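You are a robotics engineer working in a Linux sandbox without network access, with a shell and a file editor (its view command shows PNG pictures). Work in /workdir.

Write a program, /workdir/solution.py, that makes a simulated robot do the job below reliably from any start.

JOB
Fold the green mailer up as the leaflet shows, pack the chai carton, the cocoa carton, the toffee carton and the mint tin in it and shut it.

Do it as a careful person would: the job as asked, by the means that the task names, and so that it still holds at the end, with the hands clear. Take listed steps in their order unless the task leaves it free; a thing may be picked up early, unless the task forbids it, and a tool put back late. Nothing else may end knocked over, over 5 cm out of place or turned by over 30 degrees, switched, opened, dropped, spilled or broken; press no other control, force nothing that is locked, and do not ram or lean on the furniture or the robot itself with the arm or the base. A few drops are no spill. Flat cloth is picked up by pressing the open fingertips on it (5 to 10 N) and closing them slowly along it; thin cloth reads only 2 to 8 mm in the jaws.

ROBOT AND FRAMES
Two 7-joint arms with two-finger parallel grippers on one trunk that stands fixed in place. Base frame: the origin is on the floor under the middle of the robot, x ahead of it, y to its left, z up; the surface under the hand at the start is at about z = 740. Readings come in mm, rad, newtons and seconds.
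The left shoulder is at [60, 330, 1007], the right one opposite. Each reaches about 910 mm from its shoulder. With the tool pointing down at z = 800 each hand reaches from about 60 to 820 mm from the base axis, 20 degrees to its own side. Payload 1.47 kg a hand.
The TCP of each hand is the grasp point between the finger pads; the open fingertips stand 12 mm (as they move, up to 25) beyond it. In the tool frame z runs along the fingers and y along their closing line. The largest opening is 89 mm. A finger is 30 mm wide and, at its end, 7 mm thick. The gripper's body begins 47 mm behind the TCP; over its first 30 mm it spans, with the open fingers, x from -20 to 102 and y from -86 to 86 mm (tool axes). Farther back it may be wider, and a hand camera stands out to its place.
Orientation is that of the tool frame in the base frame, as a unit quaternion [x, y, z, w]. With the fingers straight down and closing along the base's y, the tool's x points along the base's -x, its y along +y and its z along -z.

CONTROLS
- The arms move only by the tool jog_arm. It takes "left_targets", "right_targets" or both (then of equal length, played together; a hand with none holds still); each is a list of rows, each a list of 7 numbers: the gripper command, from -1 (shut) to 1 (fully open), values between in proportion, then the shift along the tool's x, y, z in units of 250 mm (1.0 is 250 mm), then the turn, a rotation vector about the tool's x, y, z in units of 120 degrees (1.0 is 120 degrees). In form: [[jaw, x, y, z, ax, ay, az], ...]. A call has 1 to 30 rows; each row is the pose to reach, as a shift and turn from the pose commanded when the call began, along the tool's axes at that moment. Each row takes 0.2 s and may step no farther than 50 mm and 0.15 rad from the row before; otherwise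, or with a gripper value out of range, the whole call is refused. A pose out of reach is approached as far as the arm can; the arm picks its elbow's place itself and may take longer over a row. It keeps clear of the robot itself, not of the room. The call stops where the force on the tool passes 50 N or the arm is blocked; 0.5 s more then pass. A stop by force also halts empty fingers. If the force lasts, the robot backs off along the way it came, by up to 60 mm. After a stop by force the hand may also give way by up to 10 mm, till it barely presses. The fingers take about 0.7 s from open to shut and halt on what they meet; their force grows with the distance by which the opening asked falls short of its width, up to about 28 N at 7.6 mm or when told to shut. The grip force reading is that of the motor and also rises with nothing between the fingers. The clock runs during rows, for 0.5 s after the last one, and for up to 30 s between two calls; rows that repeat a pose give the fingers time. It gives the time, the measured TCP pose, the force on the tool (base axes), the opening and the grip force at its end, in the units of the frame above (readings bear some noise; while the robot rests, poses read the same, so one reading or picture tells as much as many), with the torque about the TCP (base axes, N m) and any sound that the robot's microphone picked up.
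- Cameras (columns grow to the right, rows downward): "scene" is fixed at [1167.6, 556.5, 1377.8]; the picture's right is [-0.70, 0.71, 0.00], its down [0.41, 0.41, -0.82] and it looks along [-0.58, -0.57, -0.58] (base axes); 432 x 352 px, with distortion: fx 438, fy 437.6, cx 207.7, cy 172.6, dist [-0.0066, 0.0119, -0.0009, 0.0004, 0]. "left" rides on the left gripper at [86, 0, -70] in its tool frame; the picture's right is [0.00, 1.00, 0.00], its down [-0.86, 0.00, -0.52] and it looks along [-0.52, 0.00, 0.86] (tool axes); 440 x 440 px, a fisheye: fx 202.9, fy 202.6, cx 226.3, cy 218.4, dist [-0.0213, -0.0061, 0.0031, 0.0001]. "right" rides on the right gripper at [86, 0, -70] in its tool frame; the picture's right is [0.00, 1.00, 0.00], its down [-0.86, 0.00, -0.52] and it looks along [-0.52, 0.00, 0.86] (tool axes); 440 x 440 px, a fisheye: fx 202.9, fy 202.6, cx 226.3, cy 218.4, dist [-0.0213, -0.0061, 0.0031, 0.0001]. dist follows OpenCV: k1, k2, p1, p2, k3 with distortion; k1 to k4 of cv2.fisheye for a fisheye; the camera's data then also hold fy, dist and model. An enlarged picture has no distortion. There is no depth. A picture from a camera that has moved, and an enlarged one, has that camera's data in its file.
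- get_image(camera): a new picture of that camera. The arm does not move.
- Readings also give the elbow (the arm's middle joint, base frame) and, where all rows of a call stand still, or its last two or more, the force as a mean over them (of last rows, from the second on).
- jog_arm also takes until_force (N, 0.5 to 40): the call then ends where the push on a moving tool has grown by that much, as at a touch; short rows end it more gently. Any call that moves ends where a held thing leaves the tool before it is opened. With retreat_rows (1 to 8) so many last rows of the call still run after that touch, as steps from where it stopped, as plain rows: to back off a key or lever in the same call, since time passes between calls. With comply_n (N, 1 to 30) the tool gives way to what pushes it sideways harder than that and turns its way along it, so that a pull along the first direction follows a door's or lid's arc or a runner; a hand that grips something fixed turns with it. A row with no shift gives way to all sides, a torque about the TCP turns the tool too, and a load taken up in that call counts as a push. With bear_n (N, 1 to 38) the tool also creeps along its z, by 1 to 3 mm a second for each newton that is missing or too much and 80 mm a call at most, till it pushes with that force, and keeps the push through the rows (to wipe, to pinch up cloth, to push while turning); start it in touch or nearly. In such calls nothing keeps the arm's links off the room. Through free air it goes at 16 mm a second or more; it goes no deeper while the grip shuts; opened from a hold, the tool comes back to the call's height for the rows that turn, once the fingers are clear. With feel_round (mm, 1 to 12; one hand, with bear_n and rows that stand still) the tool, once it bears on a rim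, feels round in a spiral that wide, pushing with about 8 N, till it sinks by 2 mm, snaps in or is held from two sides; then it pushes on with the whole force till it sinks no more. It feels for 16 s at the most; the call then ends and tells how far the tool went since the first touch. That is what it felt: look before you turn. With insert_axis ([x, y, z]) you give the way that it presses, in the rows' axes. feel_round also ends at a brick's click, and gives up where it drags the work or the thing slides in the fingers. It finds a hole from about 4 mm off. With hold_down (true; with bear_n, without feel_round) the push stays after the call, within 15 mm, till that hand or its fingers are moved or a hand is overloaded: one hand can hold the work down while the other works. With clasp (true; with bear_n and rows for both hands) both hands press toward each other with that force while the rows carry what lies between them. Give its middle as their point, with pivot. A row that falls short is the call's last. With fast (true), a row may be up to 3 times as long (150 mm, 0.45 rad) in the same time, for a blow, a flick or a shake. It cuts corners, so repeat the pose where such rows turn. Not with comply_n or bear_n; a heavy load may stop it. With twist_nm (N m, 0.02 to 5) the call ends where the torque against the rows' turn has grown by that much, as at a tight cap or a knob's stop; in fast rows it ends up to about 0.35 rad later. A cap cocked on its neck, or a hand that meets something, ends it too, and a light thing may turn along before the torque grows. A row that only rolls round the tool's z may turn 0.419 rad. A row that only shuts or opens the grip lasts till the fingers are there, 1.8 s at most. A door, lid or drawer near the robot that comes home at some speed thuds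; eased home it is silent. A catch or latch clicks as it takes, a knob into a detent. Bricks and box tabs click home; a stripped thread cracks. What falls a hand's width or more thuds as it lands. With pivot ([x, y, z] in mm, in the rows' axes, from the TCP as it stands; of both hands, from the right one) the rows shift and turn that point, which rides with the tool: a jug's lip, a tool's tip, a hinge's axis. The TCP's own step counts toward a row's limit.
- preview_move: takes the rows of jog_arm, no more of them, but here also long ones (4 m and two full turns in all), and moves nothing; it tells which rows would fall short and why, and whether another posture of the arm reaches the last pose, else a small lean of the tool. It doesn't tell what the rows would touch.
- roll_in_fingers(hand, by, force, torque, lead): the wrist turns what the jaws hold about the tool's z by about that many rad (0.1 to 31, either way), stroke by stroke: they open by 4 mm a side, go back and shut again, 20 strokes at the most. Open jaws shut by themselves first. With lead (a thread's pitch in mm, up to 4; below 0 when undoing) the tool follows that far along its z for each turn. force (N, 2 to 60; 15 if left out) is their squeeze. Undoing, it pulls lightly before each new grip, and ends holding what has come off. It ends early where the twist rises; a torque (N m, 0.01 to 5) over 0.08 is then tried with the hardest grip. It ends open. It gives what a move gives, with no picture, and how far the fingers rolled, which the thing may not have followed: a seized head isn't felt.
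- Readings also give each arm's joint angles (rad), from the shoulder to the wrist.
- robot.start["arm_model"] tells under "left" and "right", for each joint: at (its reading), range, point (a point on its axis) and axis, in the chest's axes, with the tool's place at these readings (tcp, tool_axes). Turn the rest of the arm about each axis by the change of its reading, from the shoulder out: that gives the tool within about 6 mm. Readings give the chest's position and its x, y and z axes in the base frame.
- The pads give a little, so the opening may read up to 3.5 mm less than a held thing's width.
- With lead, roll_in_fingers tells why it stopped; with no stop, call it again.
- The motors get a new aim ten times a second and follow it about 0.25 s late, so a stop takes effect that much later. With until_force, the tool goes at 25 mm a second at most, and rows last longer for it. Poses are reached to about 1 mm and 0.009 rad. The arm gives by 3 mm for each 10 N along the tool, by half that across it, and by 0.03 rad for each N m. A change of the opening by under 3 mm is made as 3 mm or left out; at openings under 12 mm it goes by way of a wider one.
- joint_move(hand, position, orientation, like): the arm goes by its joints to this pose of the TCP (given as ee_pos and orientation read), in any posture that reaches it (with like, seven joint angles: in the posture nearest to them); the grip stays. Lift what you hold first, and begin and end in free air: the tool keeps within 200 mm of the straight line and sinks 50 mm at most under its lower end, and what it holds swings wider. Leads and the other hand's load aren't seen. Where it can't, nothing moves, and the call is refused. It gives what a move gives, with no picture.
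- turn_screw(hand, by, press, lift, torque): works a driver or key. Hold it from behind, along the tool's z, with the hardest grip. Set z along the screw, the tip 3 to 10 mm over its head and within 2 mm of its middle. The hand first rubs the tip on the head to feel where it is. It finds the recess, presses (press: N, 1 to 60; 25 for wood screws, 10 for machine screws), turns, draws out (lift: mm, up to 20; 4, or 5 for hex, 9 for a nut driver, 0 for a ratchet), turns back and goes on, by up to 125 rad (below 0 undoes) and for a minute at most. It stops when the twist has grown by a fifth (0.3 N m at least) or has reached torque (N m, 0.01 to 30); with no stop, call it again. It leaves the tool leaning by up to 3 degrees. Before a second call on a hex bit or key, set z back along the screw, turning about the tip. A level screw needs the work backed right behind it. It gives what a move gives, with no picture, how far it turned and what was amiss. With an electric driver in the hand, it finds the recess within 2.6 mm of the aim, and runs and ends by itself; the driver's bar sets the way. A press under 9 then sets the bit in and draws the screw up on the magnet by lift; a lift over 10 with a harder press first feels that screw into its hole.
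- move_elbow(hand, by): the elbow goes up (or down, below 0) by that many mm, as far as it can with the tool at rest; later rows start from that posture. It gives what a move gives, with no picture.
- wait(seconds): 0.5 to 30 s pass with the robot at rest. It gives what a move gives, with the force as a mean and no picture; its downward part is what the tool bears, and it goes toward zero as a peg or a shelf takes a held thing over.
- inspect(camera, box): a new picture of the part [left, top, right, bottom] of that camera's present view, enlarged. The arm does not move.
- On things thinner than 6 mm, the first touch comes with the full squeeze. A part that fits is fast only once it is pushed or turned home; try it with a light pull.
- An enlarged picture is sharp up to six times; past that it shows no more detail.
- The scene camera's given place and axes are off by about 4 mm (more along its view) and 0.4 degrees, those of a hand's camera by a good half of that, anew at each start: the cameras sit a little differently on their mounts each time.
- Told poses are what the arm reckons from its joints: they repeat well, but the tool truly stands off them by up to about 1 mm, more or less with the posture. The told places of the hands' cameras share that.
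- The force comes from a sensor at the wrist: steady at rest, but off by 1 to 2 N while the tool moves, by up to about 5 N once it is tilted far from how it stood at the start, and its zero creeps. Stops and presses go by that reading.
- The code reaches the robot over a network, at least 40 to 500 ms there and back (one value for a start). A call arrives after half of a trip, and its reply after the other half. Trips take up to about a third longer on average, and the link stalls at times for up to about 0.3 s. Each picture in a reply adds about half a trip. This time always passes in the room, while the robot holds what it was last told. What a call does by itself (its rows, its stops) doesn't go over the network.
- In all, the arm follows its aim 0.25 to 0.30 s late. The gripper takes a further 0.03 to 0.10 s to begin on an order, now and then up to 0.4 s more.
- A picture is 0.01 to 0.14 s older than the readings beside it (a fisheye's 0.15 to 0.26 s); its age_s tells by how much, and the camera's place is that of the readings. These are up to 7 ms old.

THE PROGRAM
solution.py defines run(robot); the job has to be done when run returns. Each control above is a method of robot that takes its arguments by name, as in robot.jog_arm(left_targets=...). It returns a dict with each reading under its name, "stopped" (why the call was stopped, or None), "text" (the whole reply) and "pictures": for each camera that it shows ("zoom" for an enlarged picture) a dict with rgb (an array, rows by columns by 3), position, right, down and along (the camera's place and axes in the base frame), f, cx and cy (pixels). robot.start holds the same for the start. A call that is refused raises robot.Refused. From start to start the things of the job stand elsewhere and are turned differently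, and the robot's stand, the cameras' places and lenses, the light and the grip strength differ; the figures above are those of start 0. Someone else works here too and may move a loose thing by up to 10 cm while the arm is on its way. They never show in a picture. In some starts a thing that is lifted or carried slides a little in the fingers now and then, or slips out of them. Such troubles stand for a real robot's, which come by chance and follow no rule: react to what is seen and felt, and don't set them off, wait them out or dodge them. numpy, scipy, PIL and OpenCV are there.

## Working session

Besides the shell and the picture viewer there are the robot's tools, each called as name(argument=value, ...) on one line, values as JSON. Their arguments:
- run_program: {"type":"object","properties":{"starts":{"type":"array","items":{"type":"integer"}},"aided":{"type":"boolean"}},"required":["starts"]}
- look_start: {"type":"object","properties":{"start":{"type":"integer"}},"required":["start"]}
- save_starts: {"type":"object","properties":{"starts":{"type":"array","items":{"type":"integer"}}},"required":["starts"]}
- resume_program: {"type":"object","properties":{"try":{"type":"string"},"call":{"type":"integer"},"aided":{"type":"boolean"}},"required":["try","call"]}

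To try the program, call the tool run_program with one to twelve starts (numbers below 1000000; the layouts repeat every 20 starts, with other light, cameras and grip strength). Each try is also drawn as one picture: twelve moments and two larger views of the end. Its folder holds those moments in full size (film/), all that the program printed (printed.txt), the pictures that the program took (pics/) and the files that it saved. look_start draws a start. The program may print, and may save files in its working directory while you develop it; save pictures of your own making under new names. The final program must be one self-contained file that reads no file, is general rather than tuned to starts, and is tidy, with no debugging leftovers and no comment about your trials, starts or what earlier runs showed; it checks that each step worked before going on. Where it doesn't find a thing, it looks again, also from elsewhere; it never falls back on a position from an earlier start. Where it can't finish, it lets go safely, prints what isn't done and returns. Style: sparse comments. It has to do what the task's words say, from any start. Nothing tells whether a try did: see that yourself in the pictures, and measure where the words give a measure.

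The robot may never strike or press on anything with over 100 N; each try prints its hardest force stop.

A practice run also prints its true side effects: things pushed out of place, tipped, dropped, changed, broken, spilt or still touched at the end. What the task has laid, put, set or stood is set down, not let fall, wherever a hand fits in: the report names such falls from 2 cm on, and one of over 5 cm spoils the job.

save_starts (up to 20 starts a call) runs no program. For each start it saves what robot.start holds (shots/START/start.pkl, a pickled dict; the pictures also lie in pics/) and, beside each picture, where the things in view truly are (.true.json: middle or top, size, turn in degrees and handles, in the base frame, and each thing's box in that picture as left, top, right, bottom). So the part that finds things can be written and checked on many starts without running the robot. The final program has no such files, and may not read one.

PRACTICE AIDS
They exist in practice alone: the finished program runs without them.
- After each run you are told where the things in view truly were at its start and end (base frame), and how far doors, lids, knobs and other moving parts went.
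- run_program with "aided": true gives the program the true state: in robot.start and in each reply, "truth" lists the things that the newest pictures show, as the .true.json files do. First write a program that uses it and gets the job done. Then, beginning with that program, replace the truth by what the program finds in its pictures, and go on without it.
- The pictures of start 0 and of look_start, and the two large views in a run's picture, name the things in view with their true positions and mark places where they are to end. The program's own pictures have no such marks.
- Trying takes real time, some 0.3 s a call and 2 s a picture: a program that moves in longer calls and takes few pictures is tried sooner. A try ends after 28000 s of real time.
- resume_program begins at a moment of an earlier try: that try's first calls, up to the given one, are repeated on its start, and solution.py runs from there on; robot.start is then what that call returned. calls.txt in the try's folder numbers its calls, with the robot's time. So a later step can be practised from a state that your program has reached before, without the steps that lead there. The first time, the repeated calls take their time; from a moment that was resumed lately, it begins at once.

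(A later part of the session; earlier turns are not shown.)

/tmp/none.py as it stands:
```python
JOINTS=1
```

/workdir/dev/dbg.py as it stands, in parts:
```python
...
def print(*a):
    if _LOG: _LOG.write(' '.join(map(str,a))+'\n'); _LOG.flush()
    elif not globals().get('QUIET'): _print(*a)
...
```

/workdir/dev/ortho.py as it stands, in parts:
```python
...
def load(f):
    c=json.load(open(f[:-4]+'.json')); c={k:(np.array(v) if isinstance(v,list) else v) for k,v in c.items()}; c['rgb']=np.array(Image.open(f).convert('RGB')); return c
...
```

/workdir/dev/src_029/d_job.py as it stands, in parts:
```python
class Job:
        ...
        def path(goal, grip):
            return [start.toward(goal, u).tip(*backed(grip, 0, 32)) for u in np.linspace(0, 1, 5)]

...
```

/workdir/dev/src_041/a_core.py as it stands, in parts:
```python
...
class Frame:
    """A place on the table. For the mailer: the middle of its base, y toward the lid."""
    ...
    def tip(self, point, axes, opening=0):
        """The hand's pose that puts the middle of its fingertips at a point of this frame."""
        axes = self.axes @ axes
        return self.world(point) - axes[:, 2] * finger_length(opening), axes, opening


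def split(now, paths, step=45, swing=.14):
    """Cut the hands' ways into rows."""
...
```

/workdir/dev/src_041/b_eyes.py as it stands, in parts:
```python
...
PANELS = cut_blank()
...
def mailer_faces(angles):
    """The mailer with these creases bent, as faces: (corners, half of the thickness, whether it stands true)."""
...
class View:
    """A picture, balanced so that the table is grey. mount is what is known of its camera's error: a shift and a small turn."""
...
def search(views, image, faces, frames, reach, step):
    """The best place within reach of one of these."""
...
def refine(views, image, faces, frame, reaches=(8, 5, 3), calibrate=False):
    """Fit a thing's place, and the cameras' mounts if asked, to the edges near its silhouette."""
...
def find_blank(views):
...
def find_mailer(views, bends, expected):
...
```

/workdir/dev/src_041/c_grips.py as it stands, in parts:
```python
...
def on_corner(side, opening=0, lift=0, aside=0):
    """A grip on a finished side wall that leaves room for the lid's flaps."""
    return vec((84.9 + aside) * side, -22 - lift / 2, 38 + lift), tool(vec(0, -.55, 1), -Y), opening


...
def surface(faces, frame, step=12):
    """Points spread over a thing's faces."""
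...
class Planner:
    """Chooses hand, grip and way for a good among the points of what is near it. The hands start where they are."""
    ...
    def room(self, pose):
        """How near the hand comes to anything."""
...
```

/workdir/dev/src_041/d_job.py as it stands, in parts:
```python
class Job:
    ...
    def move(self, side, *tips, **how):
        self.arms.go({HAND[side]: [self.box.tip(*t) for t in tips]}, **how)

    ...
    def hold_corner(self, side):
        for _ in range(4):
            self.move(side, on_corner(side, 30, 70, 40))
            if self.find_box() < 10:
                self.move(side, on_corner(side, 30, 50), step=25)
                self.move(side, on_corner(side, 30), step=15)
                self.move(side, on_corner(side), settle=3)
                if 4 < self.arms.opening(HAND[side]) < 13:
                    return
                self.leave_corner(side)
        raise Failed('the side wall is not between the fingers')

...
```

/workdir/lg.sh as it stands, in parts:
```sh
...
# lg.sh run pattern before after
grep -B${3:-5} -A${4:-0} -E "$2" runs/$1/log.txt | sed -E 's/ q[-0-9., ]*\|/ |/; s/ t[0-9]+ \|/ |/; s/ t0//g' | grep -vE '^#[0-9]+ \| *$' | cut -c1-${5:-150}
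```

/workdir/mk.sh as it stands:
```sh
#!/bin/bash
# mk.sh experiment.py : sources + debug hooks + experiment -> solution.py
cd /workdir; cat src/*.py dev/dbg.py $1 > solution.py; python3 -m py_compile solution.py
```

```bash
cd /workdir && cat > dev/rp2.py <<'E'
import sys,os; sys.path.insert(0,'/workdir/dev')
from vis import *
CAM=('scene','left','right')
def files(run): return [f for f in sorted(glob.glob(run+'/pics/*.png'),key=lambda f:int(f.split('/')[-1].split('_')[0])) if 'zoom' not in f][3:]
def setup(run):
    F=files(run); M={c:np.zeros(6) for c in CAM}
    G=[View(c,load(F[i]),M[c]) for i,c in enumerate(CAM)]
    V=lambda k:[View(c,load(F[3*k+i]),M[c],G[i].grey) for i,c in enumerate(CAM)]
    views=V(1)+V(2); b=find_blank(views[3:]); b=refine(views,green,mailer_faces({}),b,(10,6,4,3),calibrate=True)
    return V,F,b
TRAY={('front',0):90,('back',0):90,**{(n,s):90 for n in ('outer','top','inner','front ear','back ear') for s in (1,-1)}}
E
cat > /tmp/t.py <<'E'
import sys; sys.path.insert(0,'/workdir/dev')
from rp2 import *
V,F,b=setup('runs/042_start1009'); print(b.origin,b.yaw)
B=dict(TRAY); e=Frame(485,15,89)
for k,add in ((-4,{}),(-3,{('tuck',0):72}),(-2,{('wing',1):92}),(-1,{})):
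    B.update(add); v=V(k); e=find_mailer(v,B,e); print(F[3*k],e.origin.round(1),round(e.yaw,1), v[1].place, v[2].place)
E
python3 /tmp/t.py; grep -h "hold_corner" runs/041_start*/log.txt | grep -E "\+(4|5|6)$" | sed -E 's/ t[0-9]+ \|/ |/' | cut -c1-110 | head -50
```

```text
[508.08915244 -51.31809462 740.        ] 26.192900321967503
runs/042_start1009/pics/410_scene.png [484.5  14.6 740. ] 89.5 [ 655.   293.  1094.2] [ 664.1 -111.5  890.2]
runs/042_start1009/pics/423_scene.png [484.9  15.5 740. ] 89.4 [605.1 218.2 960.9] [627.2 -71.3 819.1]
runs/042_start1009/pics/432_scene.png [486.6  14.  740. ] 89.9 [468.7 198.6 965.1] [627.2 -71.4 819.1]
runs/042_start1009/pics/438_scene.png [486.3  13.4 740. ] 88.8 [664.  139.5 890.1] [627.3 -71.6 819.1]
#362 |R -86,-47,87 o30 q0.7,0.8,-0.4,1.2,0.4,1.7,0.2 |    @hold_corner+4
#363 |R -85,-22,38 o30 F1,-0,0 q0.7,0.8,-0.4,1.4,0.5,1.5,0.2 |    @hold_corner+5
#364 |R -85,-22,38 o10 q |    @hold_corner+6
#390 |L 85,-47,88 o30 F-1,-0,0 q0.3,0.8,0.1,1.3,0.1,1.6,0.4 |    @hold_corner+4
#391 |L 85,-23,39 o30 F-1,1,1 T-12,-17,-10 |R F1,-2,5 T19,1,-9 q0.3,0.7,0.1,1.5,0.1,1.4,0.3 | mint 32,-1,12 1 
#392 |L 86,-22,38 o10 F1,-1,0 T1,-28,-3 |R -84,-23,38 o10 F-1,0,3 q |    @hold_corner+6
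#355 |R -86,-47,88 o30 q0.7,1.0,-0.4,0.9,0.5,1.8,0.4 |    @hold_corner+4
#356 |R -85,-22,38 o30 F0,-1,0 q0.8,1.0,-0.4,1.1,0.6,1.6,0.4 |    @hold_corner+5
#357 |R -85,-22,37 o10 F-1,-1,1 T16,-1,0 q | toff -27,-1,13 -179 t0    @hold_corner+6
#387 |L 84,-47,87 o30 F-0,-1,0 q0.2,0.6,-0.0,1.6,0.1,1.5,0.2 |    @hold_corner+4
#388 |L 85,-22,37 o30 F-1,-1,1 q0.2,0.6,-0.0,1.7,0.1,1.3,0.2 |    @hold_corner+5
#389 |L 86,-22,38 o10 F2,0,1 |R -85,-21,38 o10 F-2,-1,1 q |    @hold_corner+6
#420 |R -85,-47,88 o30 F1,-0,-0 q0.7,1.1,-0.4,0.8,0.5,1.8,0.4 |    @hold_corner+4
#421 |R -85,-23,39 o30 F1,-0,-0 q0.8,1.0,-0.4,1.1,0.6,1.6,0.4 |    @hold_corner+5
#422 |R -85,-22,38 o10 F1,-1,2 q | M 0,-1,1 91 t0    @hold_corner+6
#448 |L 85,-46,87 o30 F0,-1,-0 q0.3,0.6,-0.2,1.6,0.2,1.5,0.1 |    @hold_corner+4
#449 |L 74,-32,58 o38 F-10,-2,34 T-13,25,-13 q0.4,0.5,-0.2,1.7,0.2,1.3,0.1 | fw=90   @hold_corner+5
#450 |L 81,-25,45 o35 F-5,1,16 T-2,-20,-8 |R -82,-20,38 o10 F4,-1,2 q | M 3,1,1 91 t0 mint 30,0,12 -179 t0 tof
#459 |L 85,-47,88 o29 q0.3,0.6,-0.2,1.6,0.2,1.5,0.1 |    @hold_corner+4
#460 |L 85,-22,39 o29 F0,1,6 q0.3,0.6,-0.2,1.8,0.2,1.3,0.1 |    @hold_corner+5
#461 |L 86,-22,37 o10 F2,2,0 |R -85,-21,39 o10 F-1,-2,-0 T-1,16,-3 q |    @hold_corner+6
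#347 |R -85,-47,88 o30 q0.7,1.0,-0.4,0.9,0.5,1.7,0.4 |    @hold_corner+4
#348 |R -85,-22,38 o30 q0.8,0.9,-0.4,1.2,0.6,1.6,0.3 |    @hold_corner+5
#349 |R -86,-22,37 o10 F-0,1,0 q |    @hold_corner+6
#375 |L 86,-47,88 o30 q0.6,0.6,-0.4,1.5,0.3,1.5,0.0 |    @hold_corner+4
#376 |L 85,-23,38 o30 F1,1,2 q0.6,0.6,-0.4,1.7,0.3,1.4,0.0 |    @hold_corner+5
#377 |L 85,-23,38 o10 F3,1,0 |R F-3,-1,-0 q |    @hold_corner+6
#335 |R -86,-47,89 o30 F-1,0,-0 q0.6,0.8,-0.4,1.2,0.4,1.7,0.2 |    @hold_corner+4
#336 |R -86,-22,38 o30 F-1,0,0 q0.7,0.8,-0.4,1.4,0.4,1.5,0.2 | M -2,-0,1 90 t0    @hold_corner+5
#337 |R -86,-22,38 o10 F-2,-0,3 q |    @hold_corner+6
#363 |L 85,-47,88 o30 F1,-0,0 q0.3,0.7,0.1,1.3,0.1,1.6,0.4 |    @hold_corner+4
#364 |L 85,-22,38 o30 q0.3,0.7,0.1,1.5,0.1,1.4,0.3 |    @hold_corner+5
#365 |L 85,-22,38 o10 F3,0,-0 q |    @hold_corner+6
#361 |R -85,-47,89 o30 F1,-1,-0 q0.7,1.0,-0.4,0.9,0.6,1.8,0.4 |    @hold_corner+4
#362 |R -85,-22,39 o30 F1,0,1 q0.8,1.0,-0.5,1.2,0.6,1.6,0.3 |    @hold_corner+5
#363 |R -85,-22,38 o9 F1,-0,-0 q | M -1,-0,1 90 t0    @hold_corner+6
#389 |L 84,-47,87 o30 q0.5,0.6,-0.4,1.5,0.3,1.5,0.1 |    @hold_corner+4
#390 |L 85,-23,38 o30 F-1,2,2 q0.5,0.6,-0.4,1.7,0.3,1.4,0.0 | chai 30,-3,32 0 t0    @hold_corner+5
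#391 |L 86,-23,38 o9 F2,1,3 q | riw=89   @hold_corner+6
#353 |R -85,-47,89 o30 F-0,-1,-2 T26,0,1 q0.7,1.0,-0.4,0.9,0.5,1.7,0.4 |    @hold_corner+4
#354 |R -85,-22,38 o30 F0,-1,-2 T26,3,3 q0.8,0.9,-0.4,1.2,0.5,1.6,0.4 |    @hold_corner+5
#355 |R -85,-22,38 o10 F-0,-1,-2 T22,0,-1 q |    @hold_corner+6
#381 |L 85,-47,89 o30 F0,-1,0 q0.5,0.6,-0.4,1.5,0.3,1.5,0.1 |    @hold_corner+4
#382 |L 85,-22,38 o30 F0,0,1 q0.5,0.6,-0.3,1.7,0.3,1.4,0.1 |    @hold_corner+5
#383 |L 87,-22,38 o10 F3,2,3 q | toff -26,-2,13 180 t0 riw=90   @hold_corner+6
#372 |R -85,-47,88 o30 F-0,-1,0 q0.7,0.8,-0.4,1.2,0.5,1.7,0.2 |    @hold_corner+4
#373 |R -85,-22,39 o30 F-0,-1,0 q0.8,0.8,-0.5,1.4,0.5,1.5,0.2 |    @hold_corner+5
#374 |R -85,-22,38 o10 F0,-1,0 q |    @hold_corner+6
#401 |L 85,-47,88 o30 F1,-0,1 q0.5,0.7,-0.1,1.3,0.2,1.6,0.3 |    @hold_corner+4
#402 |L 85,-22,39 o30 F0,0,1 q0.5,0.7,-0.1,1.5,0.3,1.4,0.3 |    @hold_corner+5
```

```bash
cd /workdir && cat > scan.py <<'E'
import sys,re,glob,numpy as np,collections
F=collections.defaultdict(list); M=collections.defaultdict(list)
for f in sorted(sum([glob.glob(f'runs/{r}_*/log.txt') for r in sys.argv[1:]],[])):
    n=f.split('start')[1].split('/')[0]; step=''
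    for l in open(f):
        if l.startswith('STEP'): step=l.split()[1].replace('fold_','')
        m=re.search(r'@(\S+)$',l)
        if not m: continue
        for h,x in re.findall(r'\|([LR]) [-\d,]+ o\d+ F([-\d,]+)',l): F[step+':'+m[1]+h].append((round(np.linalg.norm([float(v) for v in x.split(',')])),n))
        b=re.search(r'\| M ([-\d,]+) ',l)
        if b: M[step+':'+m[1]].append((round(np.linalg.norm([float(v) for v in b[1].split(',')][:2])),n))
print('FORCE',' '.join('%s %d/%d(%s)'%(k,np.median([x[0] for x in v]),*max(v)) for k,v in F.items() if max(v)[0]>=6))
print('MOVE',' '.join('%s %d(%s)'%(k,*max(v)) for k,v in M.items() if max(v)[0]>=5 and not re.search('slide|spin|carry|survey',k)))
E
python3 scan.py 041
```

```text
FORCE front:slide+6L 2/9(401) front:slide+7L 6/7(415) front:raise_wall+2L 3/7(336) front:raise_wall+7L 11/18(404) front:raise_wall+10L 14/14(415) back:carry+3L 4/6(415) back:raise_wall+2L 3/6(336) back:raise_wall+7L 6/10(404) right:roll_side+24R 3/6(404) right:seat_tab+5R 7/27(311) left:seat_tab+5L 10/28(406) left:level_side+5L 9/13(415) left:level_side+5R 7/13(336) flaps:hold_corner+5L 2/35(336) flaps:hold_corner+6L 3/17(336) shut:lower_lid+20R 7/13(402) shut:lower_lid+21R 3/13(402) front:spin+10L 7/9(415) front:spin+10R 8/10(415) right:fold_ear+7R 1/6(406)
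MOVE back:raise_wall+2 13(406) right:roll_side+11 22(336) right:roll_side+21 5(415) shut:lower_lid+21 5(336) back:raise_wall+11 6(319)
```

```bash
cd /workdir && cat ed.py | head -20 && python3 - <<'E'
import re
p='src/c_grips.py'; s=open(p).read(); assert '-22 - lift / 2' in s; open(p,'w').write(s.replace('-22 - lift / 2','-14 - lift / 2'))
p='src/d_job.py'; s=open(p).read()
old='''                self.move(side, on_corner(side, 30), step=15)
                self.move(side, on_corner(side), settle=3)
'''
new='''                self.move(side, on_corner(side, 30), step=5, until_force=8)
                if not self.arms.last['stopped']:
                    self.move(side, on_corner(side), settle=3)
'''
assert old in s; open(p,'w').write(s.replace(old,new))
E
cat > /tmp/t.py <<'E'
import sys; sys.path.insert(0,'/workdir/dev')
exec(''.join(open(f).read() for f in sorted(__import__('glob').glob('src/*.py'))))
TRAY={('front',0):90,('back',0):90,**{(n,s):90 for n in ('outer','top','inner','front ear','back ear') for s in (1,-1)}}
box=Frame(0,0,0); P=Planner.__new__(Planner)
for tuck in (72,90,124):
    B={**TRAY,('tuck',0):tuck,('wing',1):94}; faces=dict(zip(PANELS,mailer_faces(B)))
    for name in (('front',0),('tuck',0),('wing',1)):
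        P.tree=cKDTree(surface([faces[name]],box,2))
        print(tuck,name,[round(P.room(box.tip(*on_corner(1,30,l))),1) for l in (0,10,20,28,35,50)])
E
python3 /tmp/t.py; ./emu.sh 9 16 2>&1 | tail -12 | cut -c1-200
```

```text
import glob
def rep(a,b,count=1):
    hits=[f for f in glob.glob('/workdir/src/*.py') if a in open(f).read()]
    assert len(hits)==1,(a,hits)
    s=open(hits[0]).read(); assert count==0 or s.count(a)==count,(a,s.count(a)); open(hits[0],'w').write(s.replace(a,b))
def redef(name,text):
    import re
    for f in glob.glob('/workdir/src/*.py'):
        s=open(f).read(); m=re.search(r'^( {0,4})def %s\(.*?(?=^ {0,%d}\S|\Z)'%(name,4 if re.search(r'^    def %s\('%name,s,re.M) else 0),s,re.M|re.S)
        if m:
            tail=m.group(0)[len(m.group(0).rstrip('\n')):]; open(f,'w').write(s[:m.start()]+(text.strip('\n')+tail if text else '')+s[m.end():]); return
    raise KeyError(name)
72 ('front', 0) [np.float64(6.4), np.float64(6.8), np.float64(7.3), np.float64(7.6), np.float64(8.1), np.float64(20.4)]
72 ('tuck', 0) [np.float64(27.6), np.float64(27.6), np.float64(31.1), np.float64(36.2), np.float64(41.8), np.float64(54.8)]
72 ('wing', 1) [np.float64(26.5), np.float64(29.1), np.float64(29.5), np.float64(29.2), np.float64(28.8), np.float64(28.8)]
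90 ('front', 0) [np.float64(6.4), np.float64(6.8), np.float64(7.3), np.float64(7.6), np.float64(8.1), np.float64(20.4)]
90 ('tuck', 0) [np.float64(19.5), np.float64(25.0), np.float64(33.4), np.float64(41.1), np.float64(44.7), np.float64(48.3)]
90 ('wing', 1) [np.float64(26.5), np.float64(29.1), np.float64(29.5), np.float64(29.2), np.float64(28.8), np.float64(28.8)]
124 ('front', 0) [np.float64(6.4), np.float64(6.8), np.float64(7.3), np.float64(7.6), np.float64(8.1), np.float64(20.4)]
124 ('tuck', 0) [np.float64(37.2), np.float64(40.3), np.float64(42.9), np.float64(44.4), np.float64(47.1), np.float64(47.1)]
124 ('wing', 1) [np.float64(26.5), np.float64(29.1), np.float64(29.5), np.float64(29.2), np.float64(28.8), np.float64(28.8)]
9 f-1 L15 c3; f-1 L25 c10; f1 L45 c19; f-1 L25 c20 9s
16 f-1 L45 c68; f1 L45 c87; f1 L55 c16; f-1 L35 c14; [pack: rleaf 12@pick, rbox 17@set_down] 33s
```

```bash
cd /workdir && ./mk.sh /tmp/none.py
```

```text
(no output)
```

run_program(starts=[1009,510,512,513,514,516,517,518], aided=true)

```text
start 1009: the program ran to its end; ended at 794 s after 461 calls; force stops 0; side effects: none; picture: runs/043_start1009/film.png
truly, at the start (base frame, mm): green mailer middle [508.0, -51.0, 741.0], turned 26.0 degrees; chai carton middle [821.0, 71.0, 751.0], turned 111.0 degrees; green mailer inside top [506.0, -47.0, 743.0], turned 26.0 degrees; cocoa carton middle [814.0, -291.0, 750.0], turned -136.0 degrees; toffee carton middle [774.0, -83.0, 750.0], turned -56.0 degrees; mint tin middle [766.0, -209.0, 749.0], turned -36.0 degrees; leaflet middle [509.0, -394.0, 873.0], turned -175.0 degrees; green mailer lid middle [437.0, 92.0, 741.0], turned to -0.0 degrees (shut 90.0, open 0.0); green mailer tuck flap middle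 [404.0, 160.0, 741.0], turned to -0.0 degrees (shut 90.0, open 0.0); green mailer right lid wing middle [526.0, 136.0, 741.0], turned to 0.0 degrees (shut 90.0, open 0.0); green mailer back wall middle [472.0, 22.0, 741.0], turned to -0.0 degrees (shut 90.0, open 0.0); green mailer left lid wing middle [349.0, 49.0, 741.0], turned to 0.0 degrees (shut 90.0, open 0.0); green mailer right back ear middle [569.0, 67.0, 741.0], turned to 0.0 degrees (shut 90.0, open 0.0); green mailer left front ear middle [446.0, -169.0, 741.0], turned to -0.0 degrees (shut 90.0, open 0.0); green mailer left back ear middle [376.0, -27.0, 741.0], turned to 0.0 degrees (shut 90.0, open 0.0); green mailer left wall top middle [373.0, -117.0, 741.0], turned to -0.0 degrees (shut 90.0, open 0.0)
truly, at the end (base frame, mm): green mailer middle [483.0, 16.0, 741.0], turned 90.0 degrees; green mailer right wall top middle [484.0, 101.0, 800.0], turned to 90.3 degrees (shut 90.0, open 0.0); green mailer right outer wall middle [484.0, 104.0, 771.0], turned to 89.5 degrees (shut 90.0, open 0.0); leaflet middle [509.0, -394.0, 873.0], turned -175.0 degrees; green mailer right lid wing middle [483.0, 91.0, 777.0], turned to 93.4 degrees (shut 90.0, open 0.0); green mailer right inner wall middle [484.0, 97.0, 771.0], turned to 89.0 degrees (shut 90.0, open 0.0); green mailer lid middle [483.0, 16.0, 798.0], turned to 90.8 degrees (shut 90.0, open 0.0); green mailer tuck flap middle [532.0, 15.0, 771.0], turned to 88.7 degrees (shut 90.0, open 0.0); green mailer front wall middle [535.0, 15.0, 770.0], turned to 89.4 degrees (shut 90.0, open 0.0); green mailer back wall middle [432.0, 16.0, 771.0], turned to 91.0 degrees (shut 90.0, open 0.0); green mailer left wall top middle [483.0, -70.0, 800.0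], turned to 88.4 degrees (shut 90.0, open 0.0); green mailer left lid wing middle [482.0, -59.0, 777.0], turned to 95.1 degrees (shut 90.0, open 0.0); green mailer left inner wall middle [483.0, -66.0, 772.0], turned to 90.8 degrees (shut 90.0, open 0.0); green mailer left outer wall middle [483.0, -73.0, 771.0], turned to 89.5 degrees (shut 90.0, open 0.0)
truly, parts that move: green mailer lid turns from 90 (shut) to 0 (open) degrees: -0 at the start, -0.6 to 90.9 on the way, 90.8 at the end; green mailer tuck flap turns from 90 (shut) to 0 (open) degrees: -0 at the start, -0 to 122.6 on the way, 88.7 at the end; green mailer right lid wing turns from 90 (shut) to 0 (open) degrees: 0 at the start, 0 to 162.6 on the way, 93.4 at the end; green mailer back wall turns from 90 (shut) to 0 (open) degrees: -0 at the start, -0.2 to 136.2 on the way, 91 at the end; green mailer left lid wing turns from 90 (shut) to 0 (open) degrees: 0 at the start, 0 to 164.7 on the way, 95.1 at the end; green mailer right back ear turns from 90 (shut) to 0 (open) degrees: 0 at the start, -0.7 to 157.9 on the way, 89.4 at the end; green mailer left front ear turns from 90 (shut) to 0 (open) degrees: -0 at the start, -27.8 to 156.5 on the way, 89.4 at the end; green mailer left back ear turns from 90 (shut) to 0 (open) degrees: 0 at the start, -1.4 to 153.4 on the way, 89.5 at the end

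start 510: the program ran to its end; ended at 817 s after 541 calls; force stops 0; side effects: none; picture: runs/043_start510/film.png
truly, at the start (base frame, mm): green mailer middle [629.0, 88.0, 741.0], turned 48.0 degrees; chai carton middle [877.0, 187.0, 751.0], turned 166.0 degrees; green mailer inside top [626.0, 90.0, 743.0], turned 48.0 degrees; cocoa carton middle [823.0, -1.0, 750.0], turned 124.0 degrees; toffee carton middle [803.0, -198.0, 750.0], turned 148.0 degrees; mint tin middle [747.0, -95.0, 749.0], turned -2.0 degrees; green mailer tuck flap middle [455.0, 245.0, 741.0], turned to -0.0 degrees (shut 90.0, open 0.0); leaflet middle [530.0, -343.0, 873.0], turned -179.0 degrees; green mailer left lid wing middle [445.0, 122.0, 741.0], turned to 0.0 degrees (shut 90.0, open 0.0); green mailer lid middle [511.0, 195.0, 741.0], turned to -0.0 degrees (shut 90.0, open 0.0); green mailer back wall middle [569.0, 142.0, 741.0], turned to -0.0 degrees (shut 90.0, open 0.0); green mailer left back ear middle [498.0, 61.0, 741.0], turned to 0.0 degrees (shut 90.0, open 0.0); green mailer right lid wing middle [576.0, 268.0, 741.0], turned to 0.0 degrees (shut 90.0, open 0.0); green mailer left inner wall middle [507.0, -47.0, 741.0], turned to -0.0 degrees (shut 90.0, open 0.0); green mailer right back ear middle [642.0, 220.0, 741.0], turned to 0.0 degrees (shut 90.0, open 0.0); green mailer left wall top middle [528.0, -23.0, 741.0], turned to -0.0 degrees (shut 90.0, open 0.0)
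truly, at the end (base frame, mm): green mailer middle [470.0, 113.0, 741.0], turned 89.0 degrees; green mailer right wall top middle [472.0, 198.0, 800.0], turned to 90.3 degrees (shut 90.0, open 0.0); leaflet middle [530.0, -343.0, 873.0], turned -179.0 degrees; green mailer right front ear middle [501.0, 198.0, 769.0], turned to 89.4 degrees (shut 90.0, open 0.0); green mailer right outer wall middle [472.0, 202.0, 771.0], turned to 89.5 degrees (shut 90.0, open 0.0); green mailer right lid wing middle [471.0, 189.0, 776.0], turned to 94.0 degrees (shut 90.0, open 0.0); green mailer lid middle [470.0, 113.0, 798.0], turned to 91.0 degrees (shut 90.0, open 0.0); green mailer front wall middle [522.0, 113.0, 770.0], turned to 89.2 degrees (shut 90.0, open 0.0); green mailer tuck flap middle [519.0, 113.0, 770.0], turned to 88.5 degrees (shut 90.0, open 0.0); green mailer back wall middle [420.0, 114.0, 771.0], turned to 91.2 degrees (shut 90.0, open 0.0); green mailer left wall top middle [469.0, 28.0, 799.0], turned to 90.8 degrees (shut 90.0, open 0.0); green mailer left inner wall middle [469.0, 32.0, 771.0], turned to 88.5 degrees (shut 90.0, open 0.0); green mailer left outer wall middle [469.0, 25.0, 771.0], turned to 89.5 degrees (shut 90.0, open 0.0)
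truly, parts that move: green mailer tuck flap turns from 90 (shut) to 0 (open) degrees: -0 at the start, -0 to 123.4 on the way, 88.5 at the end; green mailer left lid wing turns from 90 (shut) to 0 (open) degrees: 0 at the start, 0 to 161.7 on the way, 92.4 at the end; green mailer lid turns from 90 (shut) to 0 (open) degrees: -0 at the start, -0.8 to 91 on the way, 91 at the end; green mailer back wall turns from 90 (shut) to 0 (open) degrees: -0 at the start, -0 to 136.6 on the way, 91.2 at the end; green mailer left back ear turns from 90 (shut) to 0 (open) degrees: 0 at the start, -1.2 to 157.4 on the way, 89.5 at the end; green mailer right lid wing turns from 90 (shut) to 0 (open) degrees: 0 at the start, 0 to 164.6 on the way, 94 at the end; green mailer left inner wall turns from 90 (shut) to 0 (open) degrees: -0 at the start, -0 to 109.5 on the way, 88.5 at the end; green mailer right back ear turns from 90 (shut) to 0 (open) degrees: 0 at the start, -1.1 to 157.6 on the way, 89.5 at the end

start 512: the program ran to its end; ended at 697 s after 456 calls; force stops 0; side effects: none; picture: runs/043_start512/film.png
truly, at the start (base frame, mm): green mailer middle [610.0, 74.0, 741.0], turned 67.0 degrees; chai carton middle [813.0, 168.0, 751.0], turned 165.0 degrees; green mailer inside top [606.0, 75.0, 743.0], turned 67.0 degrees; cocoa carton middle [811.0, 38.0, 750.0], turned 162.0 degrees; toffee carton middle [776.0, -57.0, 750.0], turned 162.0 degrees; mint tin middle [743.0, -146.0, 749.0], turned -93.0 degrees; green mailer lid middle [463.0, 137.0, 741.0], turned to -0.0 degrees (shut 90.0, open 0.0); green mailer tuck flap middle [394.0, 167.0, 741.0], turned to -0.0 degrees (shut 90.0, open 0.0); green mailer right lid wing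 middle [502.0, 227.0, 741.0], turned to 0.0 degrees (shut 90.0, open 0.0); green mailer left lid wing middle [424.0, 47.0, 741.0], turned to 0.0 degrees (shut 90.0, open 0.0); green mailer back wall middle [536.0, 106.0, 741.0], turned to -0.0 degrees (shut 90.0, open 0.0); green mailer right back ear middle [580.0, 204.0, 741.0], turned to 0.0 degrees (shut 90.0, open 0.0); green mailer left back ear middle [495.0, 7.0, 741.0], turned to 0.0 degrees (shut 90.0, open 0.0); green mailer left inner wall middle [538.0, -93.0, 741.0], turned to -0.0 degrees (shut 90.0, open 0.0); green mailer right outer wall middle [656.0, 182.0, 741.0], turned to -0.0 degrees (shut 90.0, open 0.0); leaflet middle [579.0, -322.0, 873.0], turned -178.0 degrees
truly, at the end (base frame, mm): green mailer middle [471.0, 115.0, 741.0], turned 91.0 degrees; leaflet middle [579.0, -322.0, 873.0], turned -178.0 degrees; green mailer right wall top middle [470.0, 200.0, 800.0], turned to 90.1 degrees (shut 90.0, open 0.0); green mailer right front ear middle [499.0, 200.0, 769.0], turned to 89.4 degrees (shut 90.0, open 0.0); green mailer right outer wall middle [470.0, 203.0, 771.0], turned to 89.5 degrees (shut 90.0, open 0.0); green mailer right lid wing middle [470.0, 190.0, 778.0], turned to 93.7 degrees (shut 90.0, open 0.0); green mailer lid middle [471.0, 115.0, 799.0], turned to 89.8 degrees (shut 90.0, open 0.0); green mailer tuck flap middle [520.0, 115.0, 772.0], turned to 89.8 degrees (shut 90.0, open 0.0); green mailer front wall middle [523.0, 115.0, 770.0], turned to 89.2 degrees (shut 90.0, open 0.0); green mailer back wall middle [420.0, 114.0, 771.0], turned to 91.1 degrees (shut 90.0, open 0.0); green mailer left wall top middle [472.0, 29.0, 799.0], turned to 90.9 degrees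 (shut 90.0, open 0.0); green mailer left lid wing middle [471.0, 39.0, 778.0], turned to 94.0 degrees (shut 90.0, open 0.0); green mailer left front ear middle [501.0, 30.0, 769.0], turned to 89.4 degrees (shut 90.0, open 0.0); green mailer left inner wall middle [472.0, 33.0, 771.0], turned to 88.4 degrees (shut 90.0, open 0.0); green mailer left outer wall middle [472.0, 26.0, 771.0], turned to 89.5 degrees (shut 90.0, open 0.0)
truly, parts that move: green mailer lid turns from 90 (shut) to 0 (open) degrees: -0 at the start, -0.8 to 89.8 on the way, 89.8 at the end; green mailer tuck flap turns from 90 (shut) to 0 (open) degrees: -0 at the start, -0 to 122.8 on the way, 89.8 at the end; green mailer right lid wing turns from 90 (shut) to 0 (open) degrees: 0 at the start, 0 to 164 on the way, 93.7 at the end; green mailer left lid wing turns from 90 (shut) to 0 (open) degrees: 0 at the start, 0 to 163.1 on the way, 94 at the end; green mailer back wall turns from 90 (shut) to 0 (open) degrees: -0 at the start, -0.1 to 136.7 on the way, 91.1 at the end; green mailer right back ear turns from 90 (shut) to 0 (open) degrees: 0 at the start, -1.2 to 156.9 on the way, 89.4 at the end; green mailer left back ear turns from 90 (shut) to 0 (open) degrees: 0 at the start, -1.3 to 155.9 on the way, 89.5 at the end; green mailer left inner wall turns from 90 (shut) to 0 (open) degrees: -0 at the start, -0 to 109.9 on the way, 88.4 at the end

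start 513: the program ran to its end; ended at 689 s after 422 calls; force stops 0; side effects: none; picture: runs/043_start513/film.png
truly, at the start (base frame, mm): green mailer middle [500.0, 158.0, 741.0], turned -178.0 degrees; chai carton middle [818.0, 135.0, 751.0], turned -131.0 degrees; green mailer inside top [500.0, 154.0, 743.0], turned -178.0 degrees; cocoa carton middle [672.0, -167.0, 750.0], turned -156.0 degrees; toffee carton middle [842.0, -145.0, 750.0], turned -173.0 degrees; mint tin middle [718.0, 16.0, 749.0], turned 24.0 degrees; green mailer tuck flap middle [510.0, -76.0, 741.0], turned to -0.0 degrees (shut 90.0, open 0.0); green mailer right front ear middle [389.0, 233.0, 741.0], turned to -0.0 degrees (shut 90.0, open 0.0); leaflet middle [597.0, -337.0, 873.0], turned 177.0 degrees; green mailer right lid wing middle [409.0, -5.0, 741.0], turned to 0.0 degrees (shut 90.0, open 0.0); green mailer right outer wall middle [383.0, 153.0, 741.0], turned to -0.0 degrees (shut 90.0, open 0.0); green mailer right wall top middle [350.0, 152.0, 741.0], turned to -0.0 degrees (shut 90.0, open 0.0); green mailer front wall middle [497.0, 238.0, 741.0], turned to -0.0 degrees (shut 90.0, open 0.0); green mailer lid middle [507.0, -1.0, 741.0], turned to -0.0 degrees (shut 90.0, open 0.0); green mailer right inner wall middle [319.0, 151.0, 741.0], turned to -0.0 degrees (shut 90.0, open 0.0); green mailer right back ear middle [396.0, 75.0, 741.0], turned to 0.0 degrees (shut 90.0, open 0.0)
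truly, at the end (base frame, mm): green mailer middle [475.0, 116.0, 741.0], turned 90.0 degrees; leaflet middle [597.0, -337.0, 873.0], turned 177.0 degrees; green mailer right wall top middle [475.0, 202.0, 799.0], turned to 91.0 degrees (shut 90.0, open 0.0); green mailer right front ear middle [504.0, 202.0, 769.0], turned to 89.4 degrees (shut 90.0, open 0.0); green mailer right outer wall middle [475.0, 205.0, 771.0], turned to 89.5 degrees (shut 90.0, open 0.0); green mailer right lid wing middle [474.0, 192.0, 777.0], turned to 93.7 degrees (shut 90.0, open 0.0); green mailer lid middle [475.0, 117.0, 798.0], turned to 90.8 degrees (shut 90.0, open 0.0); green mailer front wall middle [527.0, 116.0, 770.0], turned to 89.3 degrees (shut 90.0, open 0.0); green mailer tuck flap middle [524.0, 116.0, 771.0], turned to 88.7 degrees (shut 90.0, open 0.0); green mailer back wall middle [424.0, 117.0, 771.0], turned to 91.1 degrees (shut 90.0, open 0.0); green mailer left wall top middle [475.0, 31.0, 800.0], turned to 88.4 degrees (shut 90.0, open 0.0); green mailer left lid wing middle [474.0, 41.0, 777.0], turned to 93.3 degrees (shut 90.0, open 0.0); green mailer left inner wall middle [475.0, 35.0, 772.0], turned to 90.9 degrees (shut 90.0, open 0.0); green mailer left outer wall middle [475.0, 28.0, 771.0], turned to 89.5 degrees (shut 90.0, open 0.0)
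truly, parts that move: green mailer tuck flap turns from 90 (shut) to 0 (open) degrees: -0 at the start, -0 to 123.6 on the way, 88.7 at the end; green mailer right front ear turns from 90 (shut) to 0 (open) degrees: -0 at the start, -28 to 160.8 on the way, 89.4 at the end; green mailer right lid wing turns from 90 (shut) to 0 (open) degrees: 0 at the start, 0 to 163.6 on the way, 93.7 at the end; green mailer right outer wall turns from 90 (shut) to 0 (open) degrees: -0 at the start, -3.5 to 90.5 on the way, 89.5 at the end; green mailer right wall top turns from 90 (shut) to 0 (open) degrees: -0 at the start, -0.9 to 99.3 on the way, 91 at the end; green mailer front wall turns from 90 (shut) to 0 (open) degrees: -0 at the start, -0 to 148.6 on the way, 89.3 at the end; green mailer lid turns from 90 (shut) to 0 (open) degrees: -0 at the start, -1.1 to 90.9 on the way, 90.8 at the end; green mailer right inner wall turns from 90 (shut) to 0 (open) degrees: -0 at the start, -0.6 to 108.2 on the way, 88.3 at the end

start 514: the program ran to its end; ended at 736 s after 452 calls; force stops 0; side effects: none; picture: runs/043_start514/film.png
truly, at the start (base frame, mm): green mailer middle [535.0, 80.0, 741.0], turned -169.0 degrees; chai carton middle [807.0, -166.0, 751.0], turned -14.0 degrees; green mailer inside top [536.0, 76.0, 743.0], turned -169.0 degrees; cocoa carton middle [815.0, 81.0, 750.0], turned -63.0 degrees; toffee carton middle [851.0, 177.0, 750.0], turned -92.0 degrees; mint tin middle [796.0, -40.0, 749.0], turned 173.0 degrees; green mailer right lid wing middle [469.0, -96.0, 741.0], turned to 0.0 degrees (shut 90.0, open 0.0); leaflet middle [556.0, -338.0, 873.0], turned -176.0 degrees; green mailer right back ear middle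 [445.0, -18.0, 741.0], turned to 0.0 degrees (shut 90.0, open 0.0); green mailer lid middle [566.0, -77.0, 741.0], turned to -0.0 degrees (shut 90.0, open 0.0); green mailer tuck flap middle [580.0, -151.0, 741.0], turned to -0.0 degrees (shut 90.0, open 0.0); green mailer back wall middle [551.0, 1.0, 741.0], turned to -0.0 degrees (shut 90.0, open 0.0); green mailer right front ear middle [415.0, 137.0, 741.0], turned to -0.0 degrees (shut 90.0, open 0.0); green mailer right outer wall middle [420.0, 58.0, 741.0], turned to -0.0 degrees (shut 90.0, open 0.0); green mailer right wall top middle [388.0, 51.0, 741.0], turned to -0.0 degrees (shut 90.0, open 0.0); green mailer right inner wall middle [357.0, 45.0, 741.0], turned to -0.0 degrees (shut 90.0, open 0.0)
truly, at the end (base frame, mm): green mailer middle [469.0, 113.0, 741.0], turned 91.0 degrees; leaflet middle [556.0, -338.0, 873.0], turned -176.0 degrees; green mailer right wall top middle [468.0, 198.0, 800.0], turned to 89.2 degrees (shut 90.0, open 0.0); green mailer right front ear middle [497.0, 198.0, 769.0], turned to 89.4 degrees (shut 90.0, open 0.0); green mailer right outer wall middle [468.0, 201.0, 771.0], turned to 89.5 degrees (shut 90.0, open 0.0); green mailer right lid wing middle [467.0, 188.0, 777.0], turned to 93.9 degrees (shut 90.0, open 0.0); green mailer lid middle [468.0, 113.0, 798.0], turned to 90.7 degrees (shut 90.0, open 0.0); green mailer front wall middle [521.0, 113.0, 770.0], turned to 89.3 degrees (shut 90.0, open 0.0); green mailer tuck flap middle [518.0, 113.0, 771.0], turned to 88.8 degrees (shut 90.0, open 0.0); green mailer back wall middle [418.0, 112.0, 771.0], turned to 91.1 degrees (shut 90.0, open 0.0); green mailer left wall top middle [470.0, 27.0, 799.0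], turned to 92.6 degrees (shut 90.0, open 0.0); green mailer left lid wing middle [469.0, 37.0, 777.0], turned to 93.9 degrees (shut 90.0, open 0.0); green mailer left inner wall middle [470.0, 31.0, 771.0], turned to 86.7 degrees (shut 90.0, open 0.0); green mailer left outer wall middle [470.0, 24.0, 771.0], turned to 89.5 degrees (shut 90.0, open 0.0)
truly, parts that move: green mailer right lid wing turns from 90 (shut) to 0 (open) degrees: 0 at the start, 0 to 164.1 on the way, 93.9 at the end; green mailer right back ear turns from 90 (shut) to 0 (open) degrees: 0 at the start, -0.8 to 154.9 on the way, 89.4 at the end; green mailer lid turns from 90 (shut) to 0 (open) degrees: -0 at the start, -0.8 to 90.8 on the way, 90.7 at the end; green mailer tuck flap turns from 90 (shut) to 0 (open) degrees: -0 at the start, -0.8 to 122.2 on the way, 88.8 at the end; green mailer back wall turns from 90 (shut) to 0 (open) degrees: -0 at the start, -0 to 136.3 on the way, 91.1 at the end; green mailer right front ear turns from 90 (shut) to 0 (open) degrees: -0 at the start, -27.8 to 161.3 on the way, 89.4 at the end; green mailer right outer wall turns from 90 (shut) to 0 (open) degrees: -0 at the start, -4 to 90.5 on the way, 89.5 at the end; green mailer right wall top turns from 90 (shut) to 0 (open) degrees: -0 at the start, -1.2 to 99.2 on the way, 89.2 at the end

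start 516: the program ran to its end; ended at 469 s after 269 calls; force stops 0; side effects: none; picture: runs/043_start516/film.png
truly, at the start (base frame, mm): green mailer middle [623.0, 38.0, 741.0], turned 101.0 degrees; chai carton middle [850.0, 76.0, 751.0], turned 135.0 degrees; green mailer inside top [619.0, 37.0, 743.0], turned 101.0 degrees; cocoa carton middle [792.0, -52.0, 750.0], turned -126.0 degrees; toffee carton middle [923.0, 232.0, 750.0], turned -65.0 degrees; mint tin middle [860.0, -184.0, 749.0], turned 154.0 degrees; green mailer right inner wall middle [588.0, 216.0, 741.0], turned to -0.0 degrees (shut 90.0, open 0.0); green mailer right back ear middle [524.0, 128.0, 741.0], turned to 0.0 degrees (shut 90.0, open 0.0); green mailer right wall top middle [594.0, 185.0, 741.0], turned to -0.0 degrees (shut 90.0, open 0.0); green mailer right lid wing middle [447.0, 103.0, 741.0], turned to 0.0 degrees (shut 90.0, open 0.0); green mailer right outer wall middle [600.0, 153.0, 741.0], turned to -0.0 degrees (shut 90.0, open 0.0); leaflet middle [588.0, -276.0, 873.0], turned 177.0 degrees; green mailer right front ear middle [680.0, 158.0, 741.0], turned to -0.0 degrees (shut 90.0, open 0.0); green mailer back wall middle [543.0, 22.0, 741.0], turned to -0.0 degrees (shut 90.0, open 0.0); green mailer lid middle [466.0, 7.0, 741.0], turned to -0.0 degrees (shut 90.0, open 0.0); green mailer left lid wing middle [485.0, -89.0, 741.0], turned to 0.0 degrees (shut 90.0, open 0.0)
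truly, at the end (base frame, mm): green mailer middle [470.0, 133.0, 741.0], turned 91.0 degrees; chai carton middle [850.0, 76.0, 751.0], turned 135.0 degrees; green mailer inside top [466.0, 133.0, 743.0], turned 91.0 degrees; cocoa carton middle [792.0, -52.0, 750.0], turned -126.0 degrees; toffee carton middle [923.0, 232.0, 750.0], turned -65.0 degrees; mint tin middle [922.0, -262.0, 749.0], turned 155.0 degrees; leaflet middle [588.0, -276.0, 873.0], turned 177.0 degrees; green mailer right lid wing middle [417.0, 230.0, 850.0], turned to 0.3 degrees (shut 90.0, open 0.0); green mailer right wall top middle [469.0, 218.0, 799.0], turned to 92.7 degrees (shut 90.0, open 0.0); green mailer right front ear middle [498.0, 219.0, 769.0], turned to 89.4 degrees (shut 90.0, open 0.0); green mailer right outer wall middle [469.0, 221.0, 771.0], turned to 89.5 degrees (shut 90.0, open 0.0); green mailer right inner wall middle [469.0, 214.0, 771.0], turned to 86.6 degrees (shut 90.0, open 0.0); green mailer tuck flap middle [418.0, 132.0, 925.0], turned to -0.0 degrees (shut 90.0, open 0.0); green mailer lid middle [418.0, 132.0, 849.0], turned to 0.4 degrees (shut 90.0, open 0.0); green mailer front wall middle [522.0, 134.0, 770.0], turned to 89.4 degrees (shut 90.0, open 0.0); green mailer back wall middle [419.0, 132.0, 771.0], turned to 89.6 degrees (shut 90.0, open 0.0)
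truly, parts that move: green mailer right inner wall turns from 90 (shut) to 0 (open) degrees: -0 at the start, -0.9 to 106.9 on the way, 86.6 at the end; green mailer right back ear turns from 90 (shut) to 0 (open) degrees: 0 at the start, -0.9 to 156.3 on the way, 89.5 at the end; green mailer right wall top turns from 90 (shut) to 0 (open) degrees: -0 at the start, -1.3 to 99.4 on the way, 92.7 at the end; green mailer right lid wing turns from 90 (shut) to 0 (open) degrees: 0 at the start, 0 to 0.3 on the way, 0.3 at the end; green mailer right outer wall turns from 90 (shut) to 0 (open) degrees: -0 at the start, -4.1 to 90.5 on the way, 89.5 at the end; green mailer right front ear turns from 90 (shut) to 0 (open) degrees: -0 at the start, -27.8 to 159.3 on the way, 89.4 at the end; green mailer back wall turns from 90 (shut) to 0 (open) degrees: -0 at the start, -0.1 to 136.3 on the way, 89.6 at the end; green mailer lid turns from 90 (shut) to 0 (open) degrees: -0 at the start, -0 to 0.6 on the way, 0.4 at the end

start 517: the program ran to its end; ended at 750 s after 458 calls; force stops 0; side effects: none; picture: runs/043_start517/film.png
truly, at the start (base frame, mm): green mailer middle [447.0, 65.0, 741.0], turned 157.0 degrees; chai carton middle [767.0, 6.0, 751.0], turned 3.0 degrees; green mailer inside top [446.0, 61.0, 743.0], turned 157.0 degrees; cocoa carton middle [664.0, -119.0, 750.0], turned 152.0 degrees; toffee carton middle [817.0, -86.0, 750.0], turned 84.0 degrees; mint tin middle [674.0, 156.0, 749.0], turned 37.0 degrees; leaflet middle [613.0, -301.0, 873.0], turned -179.0 degrees; green mailer front wall middle [478.0, 139.0, 741.0], turned to 0.0 degrees (shut 90.0, open 0.0); green mailer right front ear middle [379.0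, 179.0, 741.0], turned to -0.0 degrees (shut 90.0, open 0.0); green mailer right outer wall middle [339.0, 110.0, 741.0], turned to -0.0 degrees (shut 90.0, open 0.0); green mailer left lid wing middle [476.0, -121.0, 741.0], turned to 0.0 degrees (shut 90.0, open 0.0); green mailer right wall top middle [309.0, 123.0, 741.0], turned to -0.0 degrees (shut 90.0, open 0.0); green mailer right inner wall middle [280.0, 135.0, 741.0], turned to -0.0 degrees (shut 90.0, open 0.0); green mailer left front ear middle [577.0, 96.0, 741.0], turned to -0.0 degrees (shut 90.0, open 0.0); green mailer right back ear middle [318.0, 33.0, 741.0], turned to 0.0 degrees (shut 90.0, open 0.0); green mailer back wall middle [416.0, -10.0, 741.0], turned to -0.0 degrees (shut 90.0, open 0.0)
truly, at the end (base frame, mm): green mailer middle [466.0, 134.0, 741.0], turned 91.0 degrees; leaflet middle [613.0, -301.0, 873.0], turned -179.0 degrees; green mailer right wall top middle [465.0, 219.0, 800.0], turned to 90.1 degrees (shut 90.0, open 0.0); green mailer right front ear middle [494.0, 219.0, 769.0], turned to 89.4 degrees (shut 90.0, open 0.0); green mailer right outer wall middle [465.0, 223.0, 771.0], turned to 89.5 degrees (shut 90.0, open 0.0); green mailer right lid wing middle [464.0, 209.0, 777.0], turned to 95.1 degrees (shut 90.0, open 0.0); green mailer lid middle [465.0, 134.0, 798.0], turned to 91.0 degrees (shut 90.0, open 0.0); green mailer front wall middle [518.0, 134.0, 770.0], turned to 89.3 degrees (shut 90.0, open 0.0); green mailer tuck flap middle [515.0, 134.0, 770.0], turned to 88.5 degrees (shut 90.0, open 0.0); green mailer back wall middle [415.0, 134.0, 771.0], turned to 91.1 degrees (shut 90.0, open 0.0); green mailer left wall top middle [467.0, 49.0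, 800.0], turned to 90.4 degrees (shut 90.0, open 0.0); green mailer left lid wing middle [466.0, 58.0, 777.0], turned to 93.8 degrees (shut 90.0, open 0.0); cardamom pot middle [850.0, 155.0, 777.0], turned -171.0 degrees; green mailer left inner wall middle [467.0, 53.0, 771.0], turned to 88.9 degrees (shut 90.0, open 0.0)
truly, parts that move: green mailer front wall turns from 90 (shut) to 0 (open) degrees: 0 at the start, 0 to 148.3 on the way, 89.3 at the end; green mailer right front ear turns from 90 (shut) to 0 (open) degrees: -0 at the start, -27.8 to 160.1 on the way, 89.4 at the end; green mailer right outer wall turns from 90 (shut) to 0 (open) degrees: -0 at the start, -4.1 to 90.5 on the way, 89.5 at the end; green mailer left lid wing turns from 90 (shut) to 0 (open) degrees: 0 at the start, 0 to 164.1 on the way, 93.8 at the end; green mailer right wall top turns from 90 (shut) to 0 (open) degrees: -0 at the start, -1.2 to 99.2 on the way, 90.1 at the end; green mailer right inner wall turns from 90 (shut) to 0 (open) degrees: -0 at the start, -0.9 to 109.4 on the way, 89.2 at the end; green mailer left front ear turns from 90 (shut) to 0 (open) degrees: -0 at the start, -27.8 to 154.9 on the way, 89.4 at the end; green mailer right back ear turns from 90 (shut) to 0 (open) degrees: 0 at the start, -1 to 156.1 on the way, 89.4 at the end

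start 518: the program ran to its end; ended at 699 s after 411 calls; force stops 0; side effects: none; picture: runs/043_start518/film.png
truly, at the start (base frame, mm): green mailer middle [543.0, 44.0, 741.0], turned 178.0 degrees; chai carton middle [750.0, 139.0, 751.0], turned 95.0 degrees; green mailer inside top [543.0, 40.0, 743.0], turned 178.0 degrees; cocoa carton middle [807.0, -36.0, 750.0], turned 136.0 degrees; toffee carton middle [827.0, -174.0, 750.0], turned -116.0 degrees; mint tin middle [712.0, -78.0, 749.0], turned -126.0 degrees; leaflet middle [511.0, -338.0, 873.0], turned 177.0 degrees; green mailer right lid wing middle [439.0, -112.0, 741.0], turned to 0.0 degrees (shut 90.0, open 0.0); green mailer tuck flap middle [535.0, -190.0, 741.0], turned to -0.0 degrees (shut 90.0, open 0.0); green mailer lid middle [537.0, -115.0, 741.0], turned to -0.0 degrees (shut 90.0, open 0.0); green mailer right back ear middle [433.0, -31.0, 741.0], turned to 0.0 degrees (shut 90.0, open 0.0); green mailer back wall middle [540.0, -36.0, 741.0], turned to -0.0 degrees (shut 90.0, open 0.0); green mailer right front ear middle [439.0, 127.0, 741.0], turned to -0.0 degrees (shut 90.0, open 0.0); green mailer right inner wall middle [362.0, 51.0, 741.0], turned to -0.0 degrees (shut 90.0, open 0.0); green mailer right wall top middle [393.0, 50.0, 741.0], turned to -0.0 degrees (shut 90.0, open 0.0); green mailer right outer wall middle [426.0, 49.0, 741.0], turned to -0.0 degrees (shut 90.0, open 0.0)
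truly, at the end (base frame, mm): green mailer middle [475.0, 113.0, 741.0], turned 90.0 degrees; green mailer right wall top middle [475.0, 199.0, 799.0], turned to 90.7 degrees (shut 90.0, open 0.0); green mailer right front ear middle [504.0, 198.0, 769.0], turned to 89.4 degrees (shut 90.0, open 0.0); leaflet middle [511.0, -338.0, 873.0], turned 177.0 degrees; green mailer right outer wall middle [475.0, 202.0, 771.0], turned to 89.5 degrees (shut 90.0, open 0.0); green mailer right lid wing middle [474.0, 188.0, 777.0], turned to 95.2 degrees (shut 90.0, open 0.0); green mailer right inner wall middle [475.0, 195.0, 771.0], turned to 88.6 degrees (shut 90.0, open 0.0); green mailer lid middle [474.0, 113.0, 798.0], turned to 90.2 degrees (shut 90.0, open 0.0); green mailer tuck flap middle [524.0, 113.0, 772.0], turned to 89.4 degrees (shut 90.0, open 0.0); green mailer front wall middle [527.0, 113.0, 770.0], turned to 89.2 degrees (shut 90.0, open 0.0); green mailer back wall middle [424.0, 113.0, 771.0], turned to 91.2 degrees (shut 90.0, open 0.0); green mailer left wall top middle [475.0, 28.0, 799.0], turned to 90.6 degrees (shut 90.0, open 0.0); green mailer left lid wing middle [474.0, 38.0, 777.0], turned to 95.5 degrees (shut 90.0, open 0.0); green mailer left inner wall middle [475.0, 32.0, 771.0], turned to 88.7 degrees (shut 90.0, open 0.0); green mailer left outer wall middle [475.0, 25.0, 771.0], turned to 89.5 degrees (shut 90.0, open 0.0)
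truly, parts that move: green mailer right lid wing turns from 90 (shut) to 0 (open) degrees: 0 at the start, 0 to 167.1 on the way, 95.2 at the end; green mailer tuck flap turns from 90 (shut) to 0 (open) degrees: -0 at the start, -0 to 124.1 on the way, 89.4 at the end; green mailer lid turns from 90 (shut) to 0 (open) degrees: -0 at the start, -0.8 to 90.2 on the way, 90.2 at the end; green mailer right back ear turns from 90 (shut) to 0 (open) degrees: 0 at the start, -1 to 155.1 on the way, 89.4 at the end; green mailer back wall turns from 90 (shut) to 0 (open) degrees: -0 at the start, -0 to 136.6 on the way, 91.2 at the end; green mailer right front ear turns from 90 (shut) to 0 (open) degrees: -0 at the start, -28.7 to 160 on the way, 89.4 at the end; green mailer right inner wall turns from 90 (shut) to 0 (open) degrees: -0 at the start, -0.9 to 107.9 on the way, 88.6 at the end; green mailer right wall top turns from 90 (shut) to 0 (open) degrees: -0 at the start, -1.2 to 99.2 on the way, 90.7 at the end
```

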